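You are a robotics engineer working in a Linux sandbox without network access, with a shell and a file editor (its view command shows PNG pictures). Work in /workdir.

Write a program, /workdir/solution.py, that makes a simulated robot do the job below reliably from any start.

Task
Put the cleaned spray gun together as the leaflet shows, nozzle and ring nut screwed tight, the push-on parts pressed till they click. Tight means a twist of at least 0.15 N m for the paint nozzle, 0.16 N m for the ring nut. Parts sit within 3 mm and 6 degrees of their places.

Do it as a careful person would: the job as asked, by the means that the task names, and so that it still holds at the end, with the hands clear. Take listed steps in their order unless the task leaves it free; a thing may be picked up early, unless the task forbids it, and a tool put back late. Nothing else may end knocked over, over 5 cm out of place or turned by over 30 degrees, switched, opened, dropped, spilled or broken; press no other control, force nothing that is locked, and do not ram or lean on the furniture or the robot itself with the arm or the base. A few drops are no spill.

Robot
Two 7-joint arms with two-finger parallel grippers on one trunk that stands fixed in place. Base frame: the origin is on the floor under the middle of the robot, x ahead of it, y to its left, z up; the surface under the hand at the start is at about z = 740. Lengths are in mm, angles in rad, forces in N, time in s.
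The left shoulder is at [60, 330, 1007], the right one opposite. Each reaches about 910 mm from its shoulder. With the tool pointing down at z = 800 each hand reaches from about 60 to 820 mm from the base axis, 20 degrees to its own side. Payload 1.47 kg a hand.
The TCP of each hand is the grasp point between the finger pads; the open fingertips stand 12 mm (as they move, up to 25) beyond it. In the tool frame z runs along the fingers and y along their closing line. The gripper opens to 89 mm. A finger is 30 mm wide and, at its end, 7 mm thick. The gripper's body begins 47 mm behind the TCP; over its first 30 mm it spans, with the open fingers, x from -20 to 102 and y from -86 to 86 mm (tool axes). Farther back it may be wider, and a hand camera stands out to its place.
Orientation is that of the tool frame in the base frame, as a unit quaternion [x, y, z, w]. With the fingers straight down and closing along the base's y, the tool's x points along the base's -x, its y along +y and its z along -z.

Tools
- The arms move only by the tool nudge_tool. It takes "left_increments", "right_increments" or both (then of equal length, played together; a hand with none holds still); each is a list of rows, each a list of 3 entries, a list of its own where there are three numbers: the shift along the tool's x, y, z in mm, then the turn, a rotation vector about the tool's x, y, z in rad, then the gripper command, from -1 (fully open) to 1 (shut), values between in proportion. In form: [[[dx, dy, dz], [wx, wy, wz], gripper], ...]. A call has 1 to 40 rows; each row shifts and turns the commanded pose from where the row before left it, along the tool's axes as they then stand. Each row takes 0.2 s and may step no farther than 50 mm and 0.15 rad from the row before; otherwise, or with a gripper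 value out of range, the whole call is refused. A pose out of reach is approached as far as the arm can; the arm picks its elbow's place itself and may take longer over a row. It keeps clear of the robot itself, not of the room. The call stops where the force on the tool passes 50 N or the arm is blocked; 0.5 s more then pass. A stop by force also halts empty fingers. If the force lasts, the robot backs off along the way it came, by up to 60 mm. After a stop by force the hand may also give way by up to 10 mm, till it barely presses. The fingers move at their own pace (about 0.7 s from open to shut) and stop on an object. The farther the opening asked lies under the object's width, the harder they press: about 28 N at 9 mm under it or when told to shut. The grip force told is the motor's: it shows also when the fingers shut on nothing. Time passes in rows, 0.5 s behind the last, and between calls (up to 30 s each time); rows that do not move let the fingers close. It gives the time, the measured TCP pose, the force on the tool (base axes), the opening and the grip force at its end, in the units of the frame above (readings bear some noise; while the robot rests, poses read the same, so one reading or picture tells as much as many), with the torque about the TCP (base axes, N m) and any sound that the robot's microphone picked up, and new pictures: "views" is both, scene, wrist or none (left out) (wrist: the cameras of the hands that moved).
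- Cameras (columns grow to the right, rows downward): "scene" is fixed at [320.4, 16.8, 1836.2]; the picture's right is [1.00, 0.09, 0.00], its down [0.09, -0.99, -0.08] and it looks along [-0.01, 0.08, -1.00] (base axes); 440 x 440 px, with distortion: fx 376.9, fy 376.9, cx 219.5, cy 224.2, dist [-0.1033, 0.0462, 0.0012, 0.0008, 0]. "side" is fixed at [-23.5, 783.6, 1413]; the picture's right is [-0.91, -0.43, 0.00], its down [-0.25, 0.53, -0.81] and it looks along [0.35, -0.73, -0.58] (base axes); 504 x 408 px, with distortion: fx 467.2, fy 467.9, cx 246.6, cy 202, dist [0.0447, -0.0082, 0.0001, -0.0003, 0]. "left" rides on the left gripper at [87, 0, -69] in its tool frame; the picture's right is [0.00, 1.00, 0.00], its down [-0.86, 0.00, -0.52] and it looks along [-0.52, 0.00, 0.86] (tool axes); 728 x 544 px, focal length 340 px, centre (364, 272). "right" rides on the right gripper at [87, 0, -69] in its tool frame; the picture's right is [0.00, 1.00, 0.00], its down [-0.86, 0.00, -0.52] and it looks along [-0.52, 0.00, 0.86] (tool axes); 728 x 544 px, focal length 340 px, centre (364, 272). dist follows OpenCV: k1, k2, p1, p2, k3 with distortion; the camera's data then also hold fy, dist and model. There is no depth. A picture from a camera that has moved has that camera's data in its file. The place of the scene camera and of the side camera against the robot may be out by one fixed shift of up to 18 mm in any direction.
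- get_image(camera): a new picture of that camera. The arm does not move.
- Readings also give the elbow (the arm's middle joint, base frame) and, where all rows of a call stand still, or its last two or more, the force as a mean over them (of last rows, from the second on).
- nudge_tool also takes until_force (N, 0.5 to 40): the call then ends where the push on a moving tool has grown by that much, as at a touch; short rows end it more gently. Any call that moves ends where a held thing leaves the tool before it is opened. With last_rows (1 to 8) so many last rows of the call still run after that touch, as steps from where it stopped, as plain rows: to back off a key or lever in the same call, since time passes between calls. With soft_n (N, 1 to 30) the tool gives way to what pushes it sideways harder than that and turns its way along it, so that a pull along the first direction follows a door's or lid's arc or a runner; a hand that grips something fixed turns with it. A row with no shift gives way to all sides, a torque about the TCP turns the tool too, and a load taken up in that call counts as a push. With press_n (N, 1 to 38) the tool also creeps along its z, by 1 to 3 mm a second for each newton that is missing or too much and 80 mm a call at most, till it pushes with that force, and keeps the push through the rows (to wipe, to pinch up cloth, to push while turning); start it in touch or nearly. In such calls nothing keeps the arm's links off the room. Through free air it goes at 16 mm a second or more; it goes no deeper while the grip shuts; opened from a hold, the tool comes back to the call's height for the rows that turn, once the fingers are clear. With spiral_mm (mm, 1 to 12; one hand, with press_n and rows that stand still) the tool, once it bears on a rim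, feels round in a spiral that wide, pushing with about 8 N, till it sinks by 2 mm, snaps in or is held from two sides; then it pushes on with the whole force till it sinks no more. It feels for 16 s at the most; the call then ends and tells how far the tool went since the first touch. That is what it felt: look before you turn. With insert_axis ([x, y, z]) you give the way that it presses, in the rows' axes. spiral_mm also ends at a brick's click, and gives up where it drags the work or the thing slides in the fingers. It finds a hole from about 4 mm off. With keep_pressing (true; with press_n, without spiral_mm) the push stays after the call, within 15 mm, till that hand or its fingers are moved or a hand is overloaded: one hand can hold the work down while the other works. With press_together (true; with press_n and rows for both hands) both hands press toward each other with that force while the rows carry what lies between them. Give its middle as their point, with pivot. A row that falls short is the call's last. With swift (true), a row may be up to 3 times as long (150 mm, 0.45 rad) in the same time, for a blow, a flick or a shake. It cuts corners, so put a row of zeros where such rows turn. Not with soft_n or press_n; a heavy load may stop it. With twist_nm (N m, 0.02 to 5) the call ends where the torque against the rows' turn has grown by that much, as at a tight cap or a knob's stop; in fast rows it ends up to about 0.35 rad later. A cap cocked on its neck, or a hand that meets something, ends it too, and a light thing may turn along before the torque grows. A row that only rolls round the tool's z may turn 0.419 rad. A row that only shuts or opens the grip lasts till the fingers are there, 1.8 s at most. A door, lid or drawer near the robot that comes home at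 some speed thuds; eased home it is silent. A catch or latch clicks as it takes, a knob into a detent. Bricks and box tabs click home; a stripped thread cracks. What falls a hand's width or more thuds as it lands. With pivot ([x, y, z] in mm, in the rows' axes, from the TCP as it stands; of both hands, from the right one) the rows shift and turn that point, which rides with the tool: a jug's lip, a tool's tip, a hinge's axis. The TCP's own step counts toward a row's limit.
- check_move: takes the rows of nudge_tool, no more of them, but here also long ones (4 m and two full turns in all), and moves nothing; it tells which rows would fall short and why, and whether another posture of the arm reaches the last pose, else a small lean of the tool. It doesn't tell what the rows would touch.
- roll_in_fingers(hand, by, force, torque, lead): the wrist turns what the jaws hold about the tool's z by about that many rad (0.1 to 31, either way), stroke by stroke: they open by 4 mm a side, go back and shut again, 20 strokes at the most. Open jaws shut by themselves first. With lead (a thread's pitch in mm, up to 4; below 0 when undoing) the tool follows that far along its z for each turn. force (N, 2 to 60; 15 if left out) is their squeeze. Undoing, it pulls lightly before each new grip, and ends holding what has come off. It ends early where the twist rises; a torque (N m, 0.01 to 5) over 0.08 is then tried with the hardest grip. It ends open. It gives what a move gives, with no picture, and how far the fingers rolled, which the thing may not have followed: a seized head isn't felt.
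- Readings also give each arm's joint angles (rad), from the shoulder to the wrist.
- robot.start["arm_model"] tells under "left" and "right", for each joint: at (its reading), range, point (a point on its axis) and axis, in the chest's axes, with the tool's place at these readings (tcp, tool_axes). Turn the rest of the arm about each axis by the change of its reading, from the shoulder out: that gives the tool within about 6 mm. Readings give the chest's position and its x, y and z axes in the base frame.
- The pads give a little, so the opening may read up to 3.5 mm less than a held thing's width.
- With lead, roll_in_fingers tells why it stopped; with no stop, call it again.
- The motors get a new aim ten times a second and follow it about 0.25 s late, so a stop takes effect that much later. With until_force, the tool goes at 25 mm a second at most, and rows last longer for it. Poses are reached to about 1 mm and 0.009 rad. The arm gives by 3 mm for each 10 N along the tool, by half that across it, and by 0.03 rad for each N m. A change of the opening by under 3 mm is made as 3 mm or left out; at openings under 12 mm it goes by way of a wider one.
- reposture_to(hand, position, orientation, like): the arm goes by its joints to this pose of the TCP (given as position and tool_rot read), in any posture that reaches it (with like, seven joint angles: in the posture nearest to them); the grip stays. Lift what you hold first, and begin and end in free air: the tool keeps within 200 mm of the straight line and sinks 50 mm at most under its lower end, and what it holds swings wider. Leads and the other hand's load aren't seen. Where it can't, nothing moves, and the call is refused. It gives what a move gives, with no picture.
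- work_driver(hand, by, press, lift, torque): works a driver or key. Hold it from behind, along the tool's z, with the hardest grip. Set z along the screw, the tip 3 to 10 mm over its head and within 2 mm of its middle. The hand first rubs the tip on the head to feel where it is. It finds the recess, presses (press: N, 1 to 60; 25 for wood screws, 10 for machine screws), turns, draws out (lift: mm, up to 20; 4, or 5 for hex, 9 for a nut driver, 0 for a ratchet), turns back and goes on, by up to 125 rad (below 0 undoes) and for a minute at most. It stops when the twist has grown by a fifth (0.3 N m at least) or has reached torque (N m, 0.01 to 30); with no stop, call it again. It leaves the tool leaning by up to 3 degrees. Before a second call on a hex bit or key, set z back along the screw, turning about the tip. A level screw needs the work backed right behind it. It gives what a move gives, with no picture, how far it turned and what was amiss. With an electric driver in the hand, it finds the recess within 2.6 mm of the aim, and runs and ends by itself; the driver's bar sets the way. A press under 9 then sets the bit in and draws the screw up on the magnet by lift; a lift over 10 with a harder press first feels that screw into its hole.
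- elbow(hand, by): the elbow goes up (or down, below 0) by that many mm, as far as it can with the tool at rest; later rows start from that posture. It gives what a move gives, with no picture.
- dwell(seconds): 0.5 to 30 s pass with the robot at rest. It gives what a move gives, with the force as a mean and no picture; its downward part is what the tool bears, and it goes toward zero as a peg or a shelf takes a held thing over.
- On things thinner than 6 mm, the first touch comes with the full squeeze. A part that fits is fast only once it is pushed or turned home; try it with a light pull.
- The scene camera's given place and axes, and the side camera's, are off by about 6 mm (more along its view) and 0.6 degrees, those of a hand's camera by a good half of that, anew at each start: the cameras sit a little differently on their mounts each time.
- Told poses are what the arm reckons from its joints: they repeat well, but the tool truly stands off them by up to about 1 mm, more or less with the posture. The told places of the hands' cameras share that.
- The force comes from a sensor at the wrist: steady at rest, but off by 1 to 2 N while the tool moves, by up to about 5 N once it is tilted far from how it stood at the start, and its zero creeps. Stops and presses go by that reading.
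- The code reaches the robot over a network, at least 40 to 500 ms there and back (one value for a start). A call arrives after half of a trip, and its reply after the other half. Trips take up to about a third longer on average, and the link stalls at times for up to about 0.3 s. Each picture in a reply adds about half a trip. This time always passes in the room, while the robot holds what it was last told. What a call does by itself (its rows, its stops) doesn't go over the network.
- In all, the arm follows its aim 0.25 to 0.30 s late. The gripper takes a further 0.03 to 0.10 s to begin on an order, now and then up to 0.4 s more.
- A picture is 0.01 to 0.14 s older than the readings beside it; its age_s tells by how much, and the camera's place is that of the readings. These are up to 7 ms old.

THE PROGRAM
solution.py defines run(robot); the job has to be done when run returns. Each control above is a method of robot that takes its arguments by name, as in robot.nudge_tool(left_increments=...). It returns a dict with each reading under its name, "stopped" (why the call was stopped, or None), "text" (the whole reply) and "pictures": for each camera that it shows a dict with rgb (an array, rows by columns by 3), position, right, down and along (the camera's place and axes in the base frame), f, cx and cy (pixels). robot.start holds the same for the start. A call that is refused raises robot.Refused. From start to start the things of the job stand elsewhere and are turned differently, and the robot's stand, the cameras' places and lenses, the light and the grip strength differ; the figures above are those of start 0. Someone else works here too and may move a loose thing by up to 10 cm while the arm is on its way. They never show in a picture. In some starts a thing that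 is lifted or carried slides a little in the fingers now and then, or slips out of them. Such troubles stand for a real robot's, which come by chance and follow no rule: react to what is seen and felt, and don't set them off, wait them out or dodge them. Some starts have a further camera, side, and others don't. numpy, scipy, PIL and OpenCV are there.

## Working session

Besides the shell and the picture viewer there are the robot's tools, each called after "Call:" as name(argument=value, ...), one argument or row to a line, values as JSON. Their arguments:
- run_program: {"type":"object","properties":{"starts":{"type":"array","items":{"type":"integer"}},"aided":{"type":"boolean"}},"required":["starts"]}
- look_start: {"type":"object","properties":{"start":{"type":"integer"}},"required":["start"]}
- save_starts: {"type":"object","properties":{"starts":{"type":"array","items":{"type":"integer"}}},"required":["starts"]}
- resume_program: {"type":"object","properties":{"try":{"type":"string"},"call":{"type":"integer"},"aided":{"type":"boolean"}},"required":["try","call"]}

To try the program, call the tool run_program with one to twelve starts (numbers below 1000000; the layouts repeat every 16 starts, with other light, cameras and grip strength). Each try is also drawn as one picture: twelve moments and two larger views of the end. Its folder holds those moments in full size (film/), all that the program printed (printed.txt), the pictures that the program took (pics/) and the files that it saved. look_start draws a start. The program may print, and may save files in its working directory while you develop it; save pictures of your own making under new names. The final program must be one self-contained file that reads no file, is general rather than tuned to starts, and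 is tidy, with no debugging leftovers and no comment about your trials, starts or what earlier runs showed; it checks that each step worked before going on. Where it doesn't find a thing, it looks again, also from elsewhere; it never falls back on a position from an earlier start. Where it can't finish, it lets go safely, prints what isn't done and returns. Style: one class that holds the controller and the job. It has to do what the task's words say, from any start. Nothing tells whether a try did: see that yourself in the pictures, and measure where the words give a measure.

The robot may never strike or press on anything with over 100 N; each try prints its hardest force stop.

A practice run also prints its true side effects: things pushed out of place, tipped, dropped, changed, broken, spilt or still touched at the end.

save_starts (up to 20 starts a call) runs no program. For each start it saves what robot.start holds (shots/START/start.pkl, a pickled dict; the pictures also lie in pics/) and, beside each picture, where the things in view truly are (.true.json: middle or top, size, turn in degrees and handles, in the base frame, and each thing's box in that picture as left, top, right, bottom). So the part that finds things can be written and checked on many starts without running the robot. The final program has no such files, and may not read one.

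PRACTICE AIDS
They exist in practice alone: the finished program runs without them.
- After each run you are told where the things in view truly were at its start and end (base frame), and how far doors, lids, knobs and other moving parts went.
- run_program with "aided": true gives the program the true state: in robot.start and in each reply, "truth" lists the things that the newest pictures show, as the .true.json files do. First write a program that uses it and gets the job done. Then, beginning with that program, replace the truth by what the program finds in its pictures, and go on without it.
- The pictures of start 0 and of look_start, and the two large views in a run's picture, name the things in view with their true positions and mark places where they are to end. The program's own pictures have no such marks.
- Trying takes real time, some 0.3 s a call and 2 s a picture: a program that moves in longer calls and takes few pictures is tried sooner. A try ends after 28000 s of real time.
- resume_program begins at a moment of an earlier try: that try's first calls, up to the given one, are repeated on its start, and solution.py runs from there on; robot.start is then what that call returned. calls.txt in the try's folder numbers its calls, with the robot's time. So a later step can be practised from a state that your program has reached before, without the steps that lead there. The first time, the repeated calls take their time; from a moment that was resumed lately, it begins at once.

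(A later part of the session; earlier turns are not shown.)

```bash
cd /workdir; cat src/e_controller.py src/f_bench.py src/g_finding.py
```

```text
class Hold(NamedTuple):
    """A part in the fingers; poses are in the tool frame."""
    name: str
    pose: np.ndarray
    seen: np.ndarray    # as a picture alone gives it, less surely along the line of sight
    score: float        # how well that picture agreed


class Setback(Exception):
    """A step didn't work out."""


class Assembler:
    """Drives both arms and puts the spray gun together."""

    def __init__(self, robot):
        self.robot = robot
        self.reading = dict(robot.start)
        self.arm_model = robot.start["arm_model"]
        self.bias = {hand: np.zeros(3) for hand in HANDS}
        self.aim = {hand: self.tool(hand) for hand in HANDS}
        self.opening = {hand: OPEN for hand in HANDS}
        self.camera = {hand: MOUNT for hand in HANDS}
        self.correction = {hand: np.eye(4) for hand in HANDS}
        self.offset = {hand: np.zeros(3) for hand in HANDS}
        self.grey = {hand: np.float32([128, 128, 128]) for hand in HANDS}
        self.parked = set()
        self.hand = "left"      # the hand at work
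        self.hold = None
        self.tries = 0          # how often the part may yet be offered to the gun in this hold
        self.clicked = self.laid_down = False
        self.gun = None
        self.leaflet = []
        self.loose = {}         # poses of the parts on the bench
        self.strayed = {}       # where the missing ones were last known
        self.doubted = []       # the parts that have seemed moved of late
        self.misses = []        # and the places at which the fingers have missed them
        self.vain_searches = 0
        self.fitted = {}        # poses of the parts on the gun
        self.done = []

    # ------------------------------------------------------------ readings

    def call(self, name, **arguments):
        reply = getattr(self.robot, name)(**arguments)
        self.reading.update(reply)
        self.clicked |= any(sound in str(reply.get("heard")) for sound in ("snap", "click"))
        return reply

    def tool(self, hand):
        turn = Rotation.from_quat(self.reading[hand + "_tool_rot"]).as_rotvec()
        return frame(self.reading[hand + "_position"] + self.bias[hand], turn)

    def width(self, hand):
        return self.reading[hand + "_grip_width"]

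    def force(self, hand):
        return np.array(self.reading[hand + "_contact_force"])

    def look(self, hand):
        """A view from the hand's camera, whose pose also gives the best reading of the tool's."""
        picture = self.call("get_image", camera=hand)["pictures"][hand]
        view = make_view(picture, self.offset[hand], self.camera[hand], self.correction[hand], self.width(hand))
        view["tints"] = tints(view, self.grey[hand])
        self.aim[hand] = view["tool"]
        self.bias[hand] = view["tool"][:3, 3] - self.reading[hand + "_position"]
        return view

    # ------------------------------------------------------------ motion

    def wrist(self, hand, tool):
        """Where the wrist is, from the shoulder."""
        return apply(tool, (0, 0, -247)) - self.arm_model[hand]["point"][0] - self.reading["chest position"]

    def bearing(self, hand, tool):
        x, y, _ = self.wrist(hand, tool)
        return np.arctan2(y, x)

    def grip_command(self, hand):
        return float(np.clip(1 - 2 * self.opening[hand] / OPEN, -1, 1))

    def path(self, hand, waypoints, step, turn_step):
        """Poses through the waypoints, turning the way round that keeps the wrist off its stop."""
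        wrist = np.sign(self.arm_model[hand]["axis"][6][2]) * self.reading[hand + "_joint angles"][6]
        poses = [self.aim[hand]]
        for goal in waypoints:
            start = poses[-1]
            (lean0, azimuth0), (lean1, azimuth1) = lean_and_azimuth(start), lean_and_azimuth(goal)
            swept = wrap(self.bearing(hand, goal) - self.bearing(hand, start))
            turn = wrap(azimuth1 - azimuth0)
            if abs(turn) > 0.3:
                turn = wrap(wrist + turn - swept) - wrist + swept
            wrist += turn - swept
            shift = goal[:3, 3] - start[:3, 3]
            count = int(np.ceil(max(norm(shift) / step, (abs(turn) + norm(lean1 - lean0)) / turn_step, 0.5)))
            poses += [frame(start[:3, 3] + t * shift, lean0 + t * (lean1 - lean0))
                      @ pointing_down((0, 0, 0), azimuth0 + t * turn) for t in np.arange(1, count + 1) / count]
            if count > 2 and goal is not waypoints[-1]:
                poses.append(goal)
        return poses

    def rows(self, hand, poses):
        changes = [inv(a) @ b for a, b in zip(poses, poses[1:])]
        return [[change[:3, 3].tolist(), turn_of(change).tolist(), self.grip_command(hand)] for change in changes]

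    def reachable(self, hand, waypoints):
        rows = self.rows(hand, self.path(hand, waypoints, 150.0, 0.5))
        try:
            return "every row is in reach" in self.robot.check_move(**{hand + "_increments": rows})["text"]
        except self.robot.Refused:
            return False

    def move(self, hand, waypoints, step=45.0, **options):
        """Go through the waypoints; tells whether the hand got to the last."""
        self.parked.discard(hand)
        for _ in range(3):
            rows = self.rows(hand, self.path(hand, waypoints, step, 0.14))
            for first in range(0, len(rows), 40):
                reply = self.call("nudge_tool", **{hand + "_increments": rows[first:first + 40]}, **options)
                if reply["stopped"]:
                    break
            if self.hold or "left the tool" not in str(reply["stopped"]):
                break
            self.aim[hand] = self.tool(hand)
        goal, tool = waypoints[-1], self.tool(hand)
        miss = inv(goal) @ tool
        arrived = not reply["stopped"] and norm(miss[:3, 3]) < 6 and norm(turn_of(miss)) < 0.04
        self.aim[hand] = goal if arrived else tool
        return arrived

    def shift(self, hand, by):
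        """One step of the commanded pose, which the hand needn't follow; tells whether it ran to its end."""
        poses = self.aim[hand], shifted(self.aim[hand], by)
        stopped = self.call("nudge_tool", **{hand + "_increments": self.rows(hand, poses)})["stopped"]
        self.aim[hand] = self.tool(hand) if stopped else poses[1]
        return not stopped or not self.hold and "left the tool" in stopped

    def grip(self, hand, width):
        self.opening[hand] = width
        self.call("nudge_tool", **{hand + "_increments": self.rows(hand, [np.eye(4)] * 2)})
        return self.width(hand)

    def reposture(self, hand, position, lean=0.0):
        """Go by the joints to a pose high over the table, with the elbow up and the wrist mid-range."""
        goal = pointing_down(position, 0.0, lean)
        sense = np.sign(self.arm_model[hand]["axis"][0][2])
        like = [sense * self.bearing(hand, goal), -0.7, 0.0, 2.4, 0.0, 1.2, 0.0]
        self.call("reposture_to", hand=hand, position=list(map(float, position)), like=like,
                  orientation=Rotation.from_matrix(goal[:3, :3]).as_quat().tolist())
        self.aim[hand] = self.tool(hand)
        self.parked.discard(hand)

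    def park(self, hand):
        if hand not in self.parked:
            self.move(hand, [raised(self.aim[hand], 1070)])
            self.reposture(hand, (380, 420 if hand == "left" else -400, 1090))
            self.parked.add(hand)

    # ------------------------------------------------------------ the gun

    def find_gun(self, view):
        guesses = [frame(spot, yaw * UP) @ frame((0, y, 0)) for spot in teal_spots(view)
                   for yaw in radians([0, -15, 15, -30, 30]) for y in (-50, 0, 50)]
        return stand_on_table(GUN + GUN_REST, guesses, view)

    def find_leaflet(self, view):
        """Find the leaflet that stands behind the gun, to keep clear of it."""
        guesses = [self.gun @ frame((x, y, 0), yaw * UP) for x in (120, 180, 240) for y in range(-150, 101, 50)
                   for yaw in radians(np.arange(-24, 25, 4))]
        pose, score = stand_on_table(LEAFLET, guesses, view)
        self.leaflet = placed(LEAFLET_ROOM, pose) if score > 0.3 else []

    def calibrate(self, hand):
        """Look at the gun from round about, to learn where it stands and how the camera sits on its mount."""
        sightings, forward = [], []
        ahead = self.bearing(hand, pointing_down(self.gun[:3, 3], 0))
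        goals = [pointing_down(self.gun[:3, 3] + (0, y, 215), 0, LOOKING) for y in (-110, 110)]
        goals += [pointing_down(self.gun[:3, 3] + 195 * UP, ahead + azimuth, lean) @ frame((40 * lean, 0, 0)) for
                  azimuth, lean in radians([(0, 0), (60, 25), (120, 0), (120, 25), (-60, 25), (-120, 0), (-120, 25)])]
        for goal in goals:
            self.move(hand, [goal])
            view = self.look(hand)
            forward.append(self.bias[hand][2] / view["told"][2, 2])
            pose = slide(GUN, self.gun, view, 24, cover=placed(GUN_REST, self.gun))[0]
            pose = fit(GUN, pose, [view], (10, 10, 10, 0.03, 0.03, 0.03), placed(GUN_REST, pose),
                       (6, 4, 3, 2, 1.5, 1.5))
            if support(GUN, pose, [view], placed(GUN_REST, pose))[0] > 0.35:
                sightings.append((view["told"], inv(view["pose"]) @ pose))
        if len(sightings) < 4:
            raise Setback("the gun isn't seen clearly")
        self.camera[hand] = MOUNT @ frame(np.median(forward) * UP)
        self.correction[hand], gun = hand_eye(sightings, self.gun)
        return gun

    # ------------------------------------------------------------ finding the parts

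    def cover(self, without=None):
        """What may hide a part."""
        shape = placed(GUN + GUN_REST[1:] + HOLDERS, self.gun)
        for name, pose in {**self.loose, **self.fitted}.items():
            if name != without:
                shape += placed(PARTS[name].shape, pose)
        return shape

    def in_holder(self, name, pose):
        if name not in IN_HOLDER:
            return False
        home = self.gun @ IN_HOLDER[name]
        return norm(middle_of(name, home) - middle_of(name, pose)) < 8 and abs(pose[:3, 2] @ home[:3, 2]) > 0.97

    def over_its_seat(self, name, pose):
        x, y, height = apply(inv(self.gun @ PARTS[name].seat), middle_of(name, pose))
        return np.hypot(x, y) < 15 and height > -5

    def resting_poses(self, name, pose):
        """Yield poses near one in which a part may rest, each with the tilt that it leaves open."""
        middle, axis, floor = middle_of(name, pose), pose[:3, 2], packed(self.floor())

        def set_along(direction):
            return frame(middle, swing(axis, direction * np.sign(axis @ direction))) @ shifted(pose, -middle)

        if self.in_holder(name, pose):
            home = self.gun @ IN_HOLDER[name]
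            level = shifted(set_along(home[:3, 2]), (middle_of(name, home) - middle) * UP)
            yield level, 0.03 if name == GASKET else 0.005
            return
        for way, tilt in [(set_along(UP), 0.001)] * int(abs(axis[2]) > 0.8) + [(pose, 0.1)]:
            resting = lowered(name, way, floor)
            if abs(resting[2, 3] - way[2, 3]) < 7:
                yield resting, tilt
                if tilt < 0.1 and overhang(name, resting, floor)[0] > -3:
                    yield tipped(name, resting, floor), 0.04

    def locate(self, name, pose, views):
        """The pose of a part that lies about as given, and the views' support for it, less if it couldn't rest so."""
        shape, cover, floor = PARTS[name].shape, self.cover(name), packed(self.floor())
        if name == CAP:
            pose = horns_found(pose, views)
        pose = fit(shape, pose, views, (4, 4, 1, 0.1, 0.1, 0.15), cover, (4, 3, 2))
        found = []
        for resting, tilt in self.resting_poses(name, pose):
            resting = fit(shape, resting, views, (4, 4, 0.1, tilt, tilt, 0.1), cover, (3, 2, 1.5))
            doubt = 0.03 * (tilt == 0.1 and abs(resting[2, 2]) > 0.8)
            doubt += 0.12 * (not rests(name, resting, floor) and not self.in_holder(name, resting))
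            found.append((resting, support(shape, resting, views, cover)[0] - doubt))
        if not found:
            pose = fit(shape, pose, views, (4, 4, 4, 0.15, 0.15, 0.15), cover)
            found.append((pose, support(shape, pose, views, cover)[0] - 0.1))
        return max(found, key=lambda item: item[1])

    def spots(self, names, views):
        """For each part, the places on the bench at which the views agree best on its colour."""
        grid = np.stack(np.meshgrid(np.arange(-228, 350, 3.0), np.arange(-398, 560, 3.0), 16), -1)[:, :, 0]
        points = apply(self.gun, grid.reshape(-1, 3))
        cover = hull(self.cover(), 2) + placed(SCREWS + NEIGHBOURS, self.gun) + self.leaflet
        votes, voters = np.zeros((len(names), len(points))), np.full(len(points), 0.3)
        for view in views:
            weights = 1 - norm(points[:, :2] - view["pose"][:2, 3], axis=1) / 330
            near = np.flatnonzero(weights > 0)
            pixels = project(view, points[near])[0]
            seen = in_sight(view, onto_level(view, pixels, self.gun[2, 3] + 2), cover, 20)
            near, pixels = near[seen], pixels[seen]
            voters[near] += weights[near]
            votes[:, near] += weights[near] * [tinted(view, TINTS[name], pixels) for name in names]
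        found = {}
        for name, shares in zip(names, votes / voters):
            size = radius_of(name) + max(radius_of(name), length_of(name) / 2)
            least = 0.02 if TINTS[name] is GREY else 0.1
            found[name] = points[peaks(shares.reshape(grid.shape[:2]) ** 2, size / 9, 11, least)]
        return found

    def perches(self, name, views):
        """The places on the gun at which the views agree best on a part's colour."""
        grid = np.stack(np.meshgrid(np.arange(-80, 60, 4.0), np.arange(-190, 100, 4.0), np.arange(24, 190, 4.0)), -1)
        points = apply(self.gun, grid.reshape(-1, 3))
        gaps = distances(packed(self.obstacles(name)), points, 40)
        near = np.flatnonzero((gaps > 3) & (gaps < 40))
        votes, voters = np.zeros(len(points)), np.ones(len(points))
        for view in views:
            seen = near[in_sight(view, points[near], self.cover(name))]
            voters[seen] += 1
            votes[seen] += tinted(view, TINTS[name], project(view, points[seen])[0])
        return points[peaks((votes / voters).reshape(grid.shape[:3]) ** 4, 1.5, 7, 0.1)]

    def guesses(self, name, spot):
        """The poses in which a part may lie about a spot."""
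        floor = packed(self.floor())
        return [lowered(name, shifted(attitude, spot - apply(attitude, skin(name))[:, 2].min() * UP), floor)
                for attitude in attitudes(name)]

    def recognise(self, name, guesses, views):
        """How well the nearest views show a part near one of the guesses, in outline and colour, and its pose."""
        shape, middle = PARTS[name].shape, middle_of(name, guesses[0])
        cover = [solid for solid in self.cover(name) if distances(packed([solid]), middle[None], 110)[0] < 110]
        around = middle + surface([block((-12, -12, 12), (12, 12, 13))], 12)
        views = sorted(views, key=lambda view: norm(view["pose"][:2, 3] - middle[:2])
                       + 300 * (1 - in_sight(view, around, cover, 30).mean()))[:3]
        swept = [sweep(shape[:1], guess, views, 10 + length_of(name) / 8, cover) for guess in guesses]
        others = packed(self.obstacles(name)[len(hull(GUN[:4])):])
        found = [(0.0, guesses[0])]
        for guess, _ in sorted(swept, key=lambda item: -item[1])[:3] + swept[:1]:
            pose, score = self.locate(name, guess, views)
            pose = right_way_round(name, pose, views)
            points = apply(pose, skin(name))
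            seen, share = sum(in_sight(view, points, cover).mean() for view in views), overlap(name, pose, views, cover)
            if distances(others, points, 1).min() > -3 and seen > 0.5 and (share > 0.1 or TINTS[name] is GREY):
                found.append((score + share / 2 + 0.04 * (pose[2, 2] > 0.8), pose))
        return max(found, key=lambda item: item[0])

    def overlook(self, hand, point):
        """A view of the bench from high over a point, or as near to that as the arm and the leaflet allow."""
        x, y, _ = self.gun[:3, 3]
        eye = np.clip(point[0], 322, x + 190), np.clip(point[1], y - 330, y + 400), TABLE_HEIGHT + 320
        tool = pointing_down((0, 0, 0), 0, np.interp(eye[0], (322, 400), (0, LOOKING)))
        with suppress(Setback):
            self.travel(hand, shifted(tool, eye - (tool @ MOUNT)[:3, 3]))
        if self.opening[hand] < OPEN:
            self.grip(hand, OPEN)
        view = self.look(hand)
        table = apply(self.gun, list(product(range(-220, 150, 12), range(-390, 440, 12), [0])))
        table = table[in_sight(view, table, placed(GUN + GUN_REST + MATS, self.gun))]
        self.grey[hand] = np.median(sample(view["rgb"], project(view, table)[0]), axis=0)
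        view["tints"] = tints(view, self.grey[hand])
        return view

    def miss(self, name, pose):
        """Note that a part isn't where it was thought to be."""
        self.loose.pop(name, None)
        self.strayed[name] = pose
        self.misses.append((name, middle_of(name, pose)))

    def times_missed(self, name, pose):
        return sum(other == name and norm(place - middle_of(name, pose)) < 12 for other, place in self.misses)

    def watch(self, view, point):
        """See that the loose parts round a point are still in their places."""
        moved = []
        for name, pose in self.loose.items():
            near = norm(middle_of(name, pose) - point) < 200
            if near and self.doubted.count(name) < 2:
                cover = self.cover(name)
                if in_sight(view, apply(pose, skin(name)), cover, 30).mean() > 0.6:
                    score = slide(PARTS[name].shape, pose, view, 4, cover=cover)[1]
                    print('   watch', name, '%.2f' % score)
                    moved += [name] * int(score < 0.26)
        if moved:
            self.strayed.update({name: self.loose.pop(name) for name in moved})
            self.doubted += moved
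            self.search()
            raise Setback("something has been moved")

    def identify(self, views):
        """Find missing parts in some views; parts of one colour share out the places so that they suit best."""
        def candidate(name, guesses):
            score, pose = self.recognise(name, guesses, views)
            print('   candidate', name, '%.2f' % score, middle_of(name, pose) - self.gun[:3, 3], pose[:3, 2])
            return score - 0.08 * self.times_missed(name, pose), name, pose

        def merit(choice):
            places = [middle_of(name, pose) for _, name, pose in choice if pose is not None]
            return sum(score for score, _, _ in choice) - sum(norm(a - b) < 20 for a, b in combinations(places, 2))

        def accept(choice):
            for _, name, pose in sorted(choice, key=lambda item: item[0]):
                if pose is not None:
                    self.loose[name] = pose
                    self.strayed.pop(name, None)

        unmoved = [candidate(name, [pose]) for name, pose in self.strayed.items() if pose is not None]
        unmoved += [candidate(name, [self.gun @ pose]) for name, pose in IN_HOLDER.items() if name in self.strayed]
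        accept([item for item in unmoved if item[0] > 0.8])
        for grey in (False, True):
            names = [name for name in self.strayed if (TINTS[name] is GREY) == grey]
            spots = self.spots(names, views) if names else {}
            for tint in dict.fromkeys(TINTS[name] for name in names):
                options = [[(0.45, name, None)] + [item for item in unmoved if item[1] == name]
                           + [candidate(name, self.guesses(name, spot)) for spot in spots[name]]
                           for name in names if TINTS[name] == tint]
                accept(max(product(*options), key=merit))

    def lookouts(self):
        """Yield lists of points to look down from: round the last known places, then over the whole bench."""
        if all(pose is not None for pose in self.strayed.values()):
            yield [middle_of(name, pose) + offset for name, pose in self.strayed.items()
                   for offset in ((80, 0, 0), (-50, 80, 0), (-50, -80, 0))]
        yield apply(self.gun, list(product((120, -110), (400, 250, 100, -80, -250), [0])))
        yield apply(self.gun, list(product((190, 10, -170), (330, 170, 10, -160, -330), [0])))

    def search(self):
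        """Look for the missing parts, ever more widely."""
        for points in self.lookouts():
            if not self.strayed:
                return
            order = sorted(points, key=lambda point: point[1], reverse=self.hand == "left")
            self.identify([self.overlook("left" if point[1] > 120 else "right" if point[1] < -120 else self.hand, point)
                           for point in order])

    def search_gun(self, name):
        """Look for a part that has fallen on the gun and come to rest there."""
        views = [self.overlook(self.hand, point)
                 for point in apply(self.gun, [(80, -20, 0), (-50, -110, 0), (-50, 90, 0)])]
        views += self.views_round(self.hand, apply(self.gun, (0, 0, 100)))
        found = [(0.56, None)]
        for spot in self.perches(name, views):
            guesses = [shifted(attitude, spot - down * UP) for attitude in attitudes(name) for down in (0, 7, 14)]
            score, pose = self.recognise(name, guesses, views)
            print('   perch', name, '%.2f' % score, middle_of(name, pose) - self.gun[:3, 3], pose[:3, 2])
            found.append((score - 0.08 * self.times_missed(name, pose), pose))
        return max(found, key=lambda item: item[0])[1]
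```

```bash
cd /workdir; cat src/h_planning.py src/j_job.py src/z_run.py; cat devbase.py tmp/full.py tmp/drop.py
```

```text
    # ------------------------------------------------------------ planning

    def floor(self):
        return placed(TABLE + MATS + HOLDERS + GUN_REST[:1], self.gun)

    def obstacles(self, without=None):
        shape = placed(hull(GUN[:4]) + GUN_REST[1:] + NEIGHBOURS, self.gun) + self.leaflet
        for name, pose in {**self.loose, **self.fitted}.items():
            if name != without:
                shape += placed(hull(PARTS[name].shape), pose)
        return shape

    def awkwardness(self, hand, tool):
        """A cost for a leaning tool, a wrist near its stop or the shoulder, and a reach across to the other side."""
        lean = lean_of(tool)
        twist = np.degrees(abs(wrap(lean_and_azimuth(tool)[1] - self.bearing(hand, tool))))
        across = tool[1, 3] * (-1 if hand == "left" else 1)
        folded = 280 - norm(self.wrist(hand, tool))
        return (lean / 12 + (lean / 35) ** 2 + twist / 300 + (max(twist - 110, 0) / 25) ** 2
                + max(across + 50, 0) / 150 + (max(folded, 0) / 35) ** 2)

    def seatings(self, hand, name, held):
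        """Yield (cost, tool pose) for letting go of a held part on the gun, cheapest first."""
        part = PARTS[name]
        seat = self.gun @ part.seat @ frame((0, 0, part.short))
        poses = [seat, seat @ frame(turn=np.pi * UP)] if name == CAP else spun(seat)
        tools = [pose @ inv(held) for pose in poses]
        solids = packed(self.obstacles(name) + self.floor())

        def cost(tool):
            way = [shifted(tool, back * seat[:3, 2]) for back in (16 if name == GASKET else 5, part.lead + 15)] + [backed(tool, RETREAT)]
            return crowding(clearance(solids, way, part.width + 8)), tool

        return cheapest([(self.awkwardness(hand, tool), tool) for tool in tools if lean_of(tool) < 100], cost)

    def free_spot(self, name):
        """A level place on the bench with room all round."""
        spots = apply(self.gun, [(x, y, 0) for x in range(-160, 121, 20) for y in range(-180, 401, 20)])
        around = (spots[:, None] + (length_of(name) / 2 + 25) * circle(12) + 40 * UP).reshape(-1, 3)
        heights = 40 - distances(packed(self.floor()), around, 45).reshape(len(spots), -1)
        room = distances(packed(self.obstacles(name) + placed(HOLDERS, self.gun)), spots + 20 * UP, 90)
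        best = (room - 50 * np.ptp(heights, axis=1) - 0.03 * norm(spots - self.gun[:3, 3], axis=1)).argmax()
        return spots[best] + heights[best].max() * UP

    def layings(self, hand, name, held, spot):
        """Yield (cost, tool pose) for setting a held part down at a spot, as near to its seat's bearing as may be."""
        part = PARTS[name]
        radius, length = radius_of(name), length_of(name)
        poses = [frame(spot + radius * UP, (0, 0, yaw)) @ frame(turn=(np.pi / 2, 0, 0)) @ frame(-length / 2 * UP)
                 for yaw in radians(np.arange(0, 360, 45))] if name != SEAL else []
        poses += [frame(spot)] if length < 9 * radius else []
        options = []
        for pose in poses:
            turn = angle_between(pose[:3, 2], (self.gun @ part.seat)[:3, 2])
            tools = [turned_pose @ inv(held) for turned_pose in spun(pose)]
            options += [(self.awkwardness(hand, tool) + 2 * turn, tool) for tool in tools if tool[2, 2] < -0.45]
        solids, floor = packed(self.obstacles(name)), packed(self.floor())

        def cost(tool):
            if clearance(floor, [shifted(tool, UP)], part.width + 6) < 0:
                return np.inf, None
            return crowding(clearance(solids, [tool, backed(tool, RETREAT)], part.width + 10)), tool

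        return cheapest(options, cost)

    def lift(self, name, tool, pose, solids):
        """The cost and the shifts of the freest way to lift a part: off its seat, or up and back along the tool."""
        if self.over_its_seat(name, pose):
            seat = self.gun @ PARTS[name].seat
            return 0, [max(PARTS[name].lead + 6 - (inv(seat) @ pose)[2, 3], 3) * seat[:3, 2]]
        load, ways = apply(pose, skin(name))[::5], []
        for rise in (12, 3, 25):
            shifts = [rise * UP - back * tool[:3, 2] for back in (0, 10, 20, 35, 55)]
            gap = distances(solids, (load + np.array(shifts)[:, None]).reshape(-1, 3), 2).min()
            room = min(clearance(solids, [shifted(tool, by) for by in shifts[1:]], PARTS[name].width), max(6 + 2 * gap, 1.5))
            ways.append((crowding(room), len(ways), shifts[::4]))
            if room > 7:
                break
        return min(ways)[::2]

    def grasps(self, name, direct):
        """Yield (cost, (hand, grasp, hold, goal)) for a loose part, best first; goal: on the gun if direct."""
        part, pose = PARTS[name], self.loose[name]
        shape = self.obstacles(name)
        solids, floor, everything = packed(shape), packed(self.floor()), packed(shape + self.floor())
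        middle, spot = middle_of(name, pose)[None], None if direct else self.free_spot(name)

        @lru_cache(None)
        def onward(hand, held):
            held = np.reshape(held, (4, 4))
            goals = self.seatings(hand, name, held) if direct else self.layings(hand, name, held, spot)
            return next(goals, (np.inf, None))

        def cost(option):
            hand, slant, turned_pose = option
            index = firmest_hold(name, turned_pose, slant, everything, direct)
            if index is None:
                return np.inf, None
            held, firmness = holds(name, slant)[0][index], holds(name, slant)[1][index]
            tool = turned_pose @ inv(held)
            hover = backed(tool, HOVER)
            way = [backed(tool, by) for by in (0, 20, 40)] + [shifted(hover, up * UP) for up in (0, 40, 80, 140)]
            extra = crowding(clearance(solids, way, part.width + 10))
            if extra == np.inf or clearance(floor, [backed(tool, 4)], part.width + 10) < 1:
                return np.inf, None
            extra += self.lift(name, tool, turned_pose, everything)[0]
            extra += 8 * (1 - firmness) + 3 * hidden(shape, middle, (hover @ MOUNT)[:3, 3])[0]
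            extra += 30 * ((tool @ MOUNT)[2, 3] < middle[0, 2] + 20)
            held = inv(tool) @ pose if name == CAP else held
            further, goal = onward(hand, tuple(held.flat))
            return extra + further, (hand, tool, held, goal)

        options = []
        for way_up in [pose, reversed_pose(name, pose)] if name in REVERSIBLE else [pose]:
            for slant in (0, 45, 55) if name == GASKET else range(-90, 91, 15) if direct else range(-180, 180, 15):
                for turned_pose in spun(way_up):
                    tool = turned_pose @ inv(holds(name, slant)[0][0])
                    if lean_of(tool) < 62:
                        options += [(self.awkwardness(hand, tool), (hand, slant, turned_pose)) for hand in HANDS]
        return cheapest(options, cost)

    def plan_pick(self, name):
        """The hand, its pose and its hold for taking a part, and whether that hold can put it on the gun; or None."""
        for direct, limit in ((True, 40 if self.laid_down or name == SEAL else 16), (False, 30), (True, 60)):
            for cost, (hand, tool, held, goal) in islice(self.grasps(name, direct), 25):
                if cost > limit:
                    break
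                self.take_over(hand)
                hover = backed(tool, HOVER)
                way = [raised(hover, HIGH), hover, tool, raised(tool, HIGH), raised(goal, HIGH), goal]
                if self.reachable(hand, way + [backed(goal, RETREAT + 15)]):
                    return hand, tool, held, direct
        return None

    def from_above(self, hands, name, point, width, azimuths=radians(np.arange(0, 360, 15))):
        """The cost, hand and pose of the handiest upright tool whose fingers end at a point."""
        solids, floor = packed(self.obstacles(name)), packed(self.floor())
        options = []
        for azimuth in azimuths:
            tool = pointing_down(point + fingertip(width) * UP, azimuth)
            cost = min(crowding(clearance(solids, [shifted(tool, 3 * UP)], width)), 99)
            cost += 99 * (clearance(floor, [shifted(tool, UP)], width) < 0)
            options += [(cost + self.awkwardness(hand, tool), hand, tool) for hand in hands]
        return min(options, key=lambda option: option[0])

    def way_out(self, name, tool):
        """The level shift that drags a part farthest from what hems it in, or None."""
        points = apply(self.loose[name], skin(name))
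        middle, floor = points.mean(0), packed(self.floor())
        steps = [(kind, at, figures) for kind, at, figures in self.floor()
                 if apply(at, bounds(kind, figures)[1])[2] > points[:, 2].min() + 3]
        solids = packed(self.obstacles(name) + steps)
        ways = []
        for by in 45 * circle(16):
            gaps = [distances(solids, points + share * by, 20).min() for share in np.linspace(0, 1, 6)]
            if (min(gaps) > min(gaps[0], 2) - 0.2 and distances(floor, middle[None] + 2 * by, 50)[0] < 50
                    and clearance(solids, [shifted(tool, by / 2), shifted(tool, by)], 0) > 2):
                ways.append((gaps[-1] + distances(solids, middle[None] + by + 90 * UP, 150)[0] / 2, len(ways), by))
        return max(ways, default=[None])[-1]

    def route(self, hand, goal):
        """Waypoints to a goal, by the lowest height at which the hand and its load clear everything."""
        start, hold = self.aim[hand], self.hold
        solids = packed(self.obstacles() + self.floor())
        load = apply(hold.pose, surface(PARTS[hold.name].shape, 6)) if hold else np.zeros((1, 3))

        def room(tool):
            return clearance(solids, [tool], self.width(hand), distances(solids, apply(tool, load), 15).min())

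        needed = min(room(start), room(goal)) - 1
        for height in TABLE_HEIGHT + np.arange(135, 340, 25):
            waypoints = [raised(start, height), raised(goal, height), goal]
            if all(room(tool) >= needed for tool in self.path(hand, waypoints, 25, 0.2)):
                break
        return waypoints

    def take_over(self, hand):
        """Give the work to a hand, unwound if its wrist has bent over, and get the other out of its way."""
        self.park(HANDS[hand == "left"])
        if self.reading[hand + "_joint angles"][5] < 0 and not self.hold:
            self.park(hand)
        self.hand = hand

    def go(self, hand, waypoints):
        """Move through free air."""
        if not self.move(hand, waypoints, 40):
            raise Setback("the hand didn't get there")

    def travel(self, hand, goal):
        """Go to a pose by a clear route; where the arm falls short, it sets out afresh from its parking place."""
        self.take_over(hand)
        if not self.move(hand, self.route(hand, goal), 40):
            if self.reading["stopped"]:
                raise Setback("the hand was stopped on its way")
            self.park(hand)
            self.go(hand, self.route(hand, goal))

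    # ------------------------------------------------------------ the job

    def set_up(self):
        """Find the gun, learn how both cameras sit, and look the bench over."""
        self.take_over("left")
        self.grip("left", OPEN)
        for position in ((420, 100), (420, -50), (420, 300), (520, 100)):
            self.reposture("left", (*position, 1060), LOOKING)
            view = self.look("left")
            self.gun, score = self.find_gun(view)
            if score > 0.3:
                break
        else:
            raise Setback("the gun isn't in sight")
        for hand in HANDS:
            self.take_over(hand)
            self.go(hand, [pointing_down(self.gun[:3, 3] + 320 * UP, 0)])
            gun = self.calibrate(hand)
            if hand == "left":
                self.gun = gun
                self.find_leaflet(dict(view, pose=view["told"] @ self.correction[hand]))
            else:
                self.offset[hand] = self.gun[:3, 3] - gun[:3, 3]
        self.strayed = dict.fromkeys(PARTS)
        self.search()

    def find(self, name):
        """Make sure of a part's whereabouts; one that was last seen over its seat may have dropped onto it."""
        last = self.strayed.get(name)
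        if last is not None and self.over_its_seat(name, last):
            self.travel(self.hand, backed(self.over_seat(self.hand, name, length_of(name), OPEN), RETREAT + 10))
            self.grip(self.hand, OPEN)
            with suppress(Setback):
                self.check_seat(self.hand, name, leeway_of(name))
        self.search()
        if name in self.strayed:
            pose = self.search_gun(name)
            if pose is None:
                self.vain_searches += 1
                raise Setback("it isn't to be found")
            self.loose[name] = pose
            del self.strayed[name]

    def regroup(self, name):
        """After a setback: see whether the hand still has the part, and lift it clear."""
        hand = self.hand
        try:
            view = self.look(hand)
            if self.hold:
                self.check_grip() if name == SEAL else self.held_in(view)
        except Setback:
            self.grip(hand, max(self.width(hand), PARTS[name].width) + 9)
        if not self.hold and self.aim[hand][2, 3] < HIGH:
            self.move(hand, [backed(self.aim[hand], 30)], 15)

    def mount(self, name):
        """Get one part onto the gun and fast, each time taking the step that its state asks for."""
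        self.doubted, self.misses, self.vain_searches = [], [], 0
        self.laid_down = self.clicked = False
        setback = "it takes too many steps"
        for _ in range(STEPS):
            try:
                if name in self.fitted:
                    return self.make_fast(self.hand, name)
                if self.hold:
                    self.put_on(self.hand)
                elif name in self.strayed:
                    self.find(name)
                elif name == SEAL:
                    self.pick_seal()
                else:
                    self.pick(name)
            except Setback as error:
                setback = error
                print('SETBACK', name, error)
                self.regroup(name)
                if self.vain_searches == 3:
                    break
        raise Setback(f"{name}: {setback}")

    def stand_clear(self):
        """Set down what is still held and take both hands away."""
        if self.hold:
            try:
                self.lay_down(self.hand)
            except Setback:
                self.regroup(self.hold.name if self.hold else next(iter(PARTS)))
        for hand in (self.hand, HANDS[self.hand == "left"]):
            self.park(hand)

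    def assemble(self):
        try:
            self.set_up()
            for name in PARTS:
                self.mount(name)
                self.done.append(name)
            print("The spray gun is put together.")
        except (Setback, self.robot.Refused) as error:
            print(f"Stopped ({error}). Not done: {', '.join(name for name in PARTS if name not in self.done)}.")
        self.stand_clear()


def run(robot):
    Assembler(robot).assemble()
import os,pickle,sys,time,traceback
np.set_printoptions(suppress=True,precision=2,linewidth=200)
class Dev(Assembler):
    n=0; calls=0; verbose=True
    def __init__(s,robot):
        s.out=sys.stdout; sys.stdout=open('log.txt','w',buffering=1); os.makedirs('my',exist_ok=True); s.t0=time.time()
        robot.start.setdefault('arm_model',None)
        super().__init__(robot)
    def look(s,hand,tag=''):
        v=super().look(hand); p=s.reading['pictures'][hand]; s.truth=s.reading.get('truth'); s.n+=1
        q=dict(p); q['rgb']=None
        tag=tag or '_'+sys._getframe(1).f_code.co_name+'_'+getattr(s,'now','')
        name=f'my/{s.n:03d}{tag}'
        cv2.imwrite(name+'.png',np.asarray(p['rgb'])[:,:,::-1])
        pickle.dump(dict(pic=q,truth=s.truth,hand=hand,width=s.width(hand),offset=s.offset[hand],camera=s.camera[hand],correction=s.correction[hand],gun=s.gun,tool=s.tool(hand),loose=dict(s.loose),fitted=dict(s.fitted),held=tuple(s.hold) if s.hold else None,leaflet=s.leaflet,grey=s.grey[hand]),open(name+'.pkl','wb'))
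        if s.verbose: print('look',hand,name,'bias',s.bias[hand])
        v['n']=s.n
        return v
    def call(s,name,**k):
        r=super().call(name,**k); s.calls+=1
        if name not in('get_image',):
            import re
            extra=[l for l in r['text'].split('\n') if not re.match(r'(time|left|right|chest|stops so far)[ _:]',l) and l.strip()]
            if extra: print('   >>',name,' | '.join(extra)[:400])
        return r
    def reachable(s,h,w):
        s.calls+=1; ok=super().reachable(h,w)
        if not ok: print('unreachable',h,[(p[:3,3].round().tolist(),np.degrees(lean_and_azimuth(p)[1]).round()) for p in w[-3:]])
        return ok
    def checkpoint(s,name):
        s.call('dwell',seconds=0.5)
        pickle.dump({k:v for k,v in s.__dict__.items() if k not in('robot','out','reading')},open(f'my/ck_{name}.ck','wb'));print('CHECKPOINT',name,s.calls,s.reading['time'])
    def restore(s,f):
        s.__dict__.update(pickle.load(open(f,'rb')));s.t0=time.time()
    def true(s,name,show=True):
        t=[t for t in s.truth or [] if t['name']==name]
        if t and show: print('TRUTH',name,np.array(t[0]['centre'])-s.gun[:3,3],'foot/top',np.array(t[0]['foot_top_z'])-740,'tilt',t[0]['tilt'],'yaw',t[0]['yaw'])
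        return t[0] if t else None
    def move(s,h,w,*a,**k):
        ok=super().move(h,w,*a,**k)
        if s.verbose or not ok: print('move',h,ok,w[-1][:3,3],s.tool(h)[:3,3]-w[-1][:3,3],s.force(h),k or '',s.reading['stopped'] or '',s.reading[h+'_joint angles'] if not ok else '')
        return ok
    def grip(s,h,w):
        r=super().grip(h,w)
        if s.verbose: print('grip',h,round(w,1),r,s.reading[h+'_grasp_force'],s.force(h))
        return r
class Full(Dev):
    def cmp(s,name,pose,tag):
        t=s.true(name,False)
        if t: print('  CMP',tag,name,'err',middle_of(name,pose)-t['centre'],'tilt est %.1f true %.1f'%(np.degrees(angle_between(pose[:3,2],UP)),t['tilt']))
    def mount(s,name):
        s.now=name.split()[1]; print('=====',name,'t=%.0f real=%.0f'%(s.reading['time'],time.time()-s.t0)); s.checkpoint(s.now)
        super().mount(name)
    def plan_pick(s,name):
        t=time.time(); r=super().plan_pick(name)
        if r is None: print("  plan: none %.1fs"%(time.time()-t)); return r
        h,tool,held,direct=r
        print('  plan',name,h,'direct',direct,'lean %.0f az %.0f'%(lean_of(tool),np.degrees(lean_and_azimuth(tool)[1])),'held',held[:3,3],held[:3,2],'%.1fs'%(time.time()-t)); return r
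    def close_on(s,h,name,held):
        s.cmp(name,s.loose[name],'located'); super().close_on(h,name,held); s.cmp(name,s.tool(h)@s.hold.pose,'gripped w=%.1f s0=%.2f'%(s.width(h),s.hold.score))
    def held_in(s,v):
        old=s.hold; p=super().held_in(v)
        if s.hold is not old: print('  SLID',(s.hold.pose-old.pose)[:3,3],'%.1f deg'%np.degrees(angle_between(s.hold.pose[:3,2],old.pose[:3,2])))
        s.cmp(s.hold.name,p,'held w=%.1f s0=%.2f'%(s.width(s.hand),s.hold.score)); return p
    def on_seat(s,name,v):
        t=s.true(name,False)
        if t: print('  TRUE seat miss',np.array(t['centre'])-middle_of(name,s.gun@PARTS[name].seat),'tilt',t['tilt'],'yaw',t['yaw'])
        return super().on_seat(name,v)
    def search(s):
        if s.strayed: print('  SEARCH',list(s.strayed))
        super().search()
    def set_up(s):
        super().set_up(); print('gun',s.gun[:3,3],turn_of(s.gun)*1000,'offset',s.offset['right'],'leaflet',bool(s.leaflet))
def run(robot):
    j=Full(robot)
    try:
        if RESUME:
            j.restore(RESUME[0]); j.reading=dict(robot.start); j.done=list(j.fitted)
            if 'grey' not in pickle.load(open(RESUME[0],'rb')): j.grey={'left':np.float32([160,162,160]),'right':np.float32([155,150,137])}
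            for name in PARTS:
                if name not in j.done and name.split()[1] not in RESUME[1:]: j.mount(name); j.done.append(name)
                elif name not in j.done: break
            j.stand_clear()
        else: j.assemble()
    except Exception: traceback.print_exc(file=sys.stdout)
    print('END t=%.0f real=%.0f'%(j.reading['time'],time.time()-j.t0))
    sys.stdout=j.out
    L=[l.strip()[:90] for l in open('log.txt') if l.startswith(('SETBACK','Stopped','The spray','END','Traceback'))]
    print(' | '.join(dict.fromkeys(L)).replace('SETBACK ','')[-500:])
RESUME=None
exec(open('/workdir/tmp/full.py').read().split('def run(')[0])
class Drop(Full):
    """dev only: lets each listed part fall once while it is carried"""
    pending=False
    def mount(s,name):
        s.pending=name.split()[1] in DROPS
        s.rng=np.random.default_rng(abs(int(s.gun[0,3]*1000))+len(s.done)+SEED)
        super().mount(name)
    def travel(s,h,goal):
        if s.pending and s.hold and sys._getframe(1).f_code.co_name in('bring','thread_seal'):
            s.pending=False; poses=s.path(h,s.route(h,goal),40,0.14)
            k=max(2,int(len(poses)*s.rng.uniform(0.25,0.8))); rows=s.rows(h,poses[:k+2]); old=s.opening[h]
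            for r in rows[-2:]: r[2]=float(1-2*(s.width(h)+14)/OPEN)
            s.call('nudge_tool',**{h+'_increments':rows[-40:]}); s.aim[h]=s.tool(h); s.grip(h,0); s.look(h)
            print('  DROPPED at',s.tool(h)[:3,3]-s.gun[:3,3]); s.true(s.hold.name)
            raise Setback('(drop)')
        super().travel(h,goal)
CHAINS=[['fan knob'],['air filter','filter cover'],list(PARTS)[3:10],[GASKET],[TUBE,STRAINER]]
def run(robot):
    j=Drop(robot);bad=[]
    try:
        if RESUME: j.restore(RESUME[0]); j.reading=dict(robot.start); j.done=list(j.fitted)
        else: j.set_up()
        for chain in CHAINS:
            for name in chain:
                if name in j.done: continue
                if RESUME and name.split()[1] in RESUME[1:]: raise StopIteration
                try: j.mount(name); j.done.append(name)
                except Setback as e:
                    print('FAILED',e); j.true(name); bad.append(str(e)); j.stand_clear(); j.strayed.pop(name,None) if name not in j.loose else 0; break
    except StopIteration: pass
    except Exception: traceback.print_exc(file=sys.stdout); bad.append('CRASH')
    print('END t=%.0f real=%.0f'%(j.reading['time'],time.time()-j.t0))
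    sys.stdout=j.out; print('FAILED:',bad,'t=%.0f'%j.reading['time'])
RESUME=['/workdir/runs/048_start55/my/ck_gasket.ck','tube'];SEED=0
DROPS=[n.split()[1] for n in PARTS]
```

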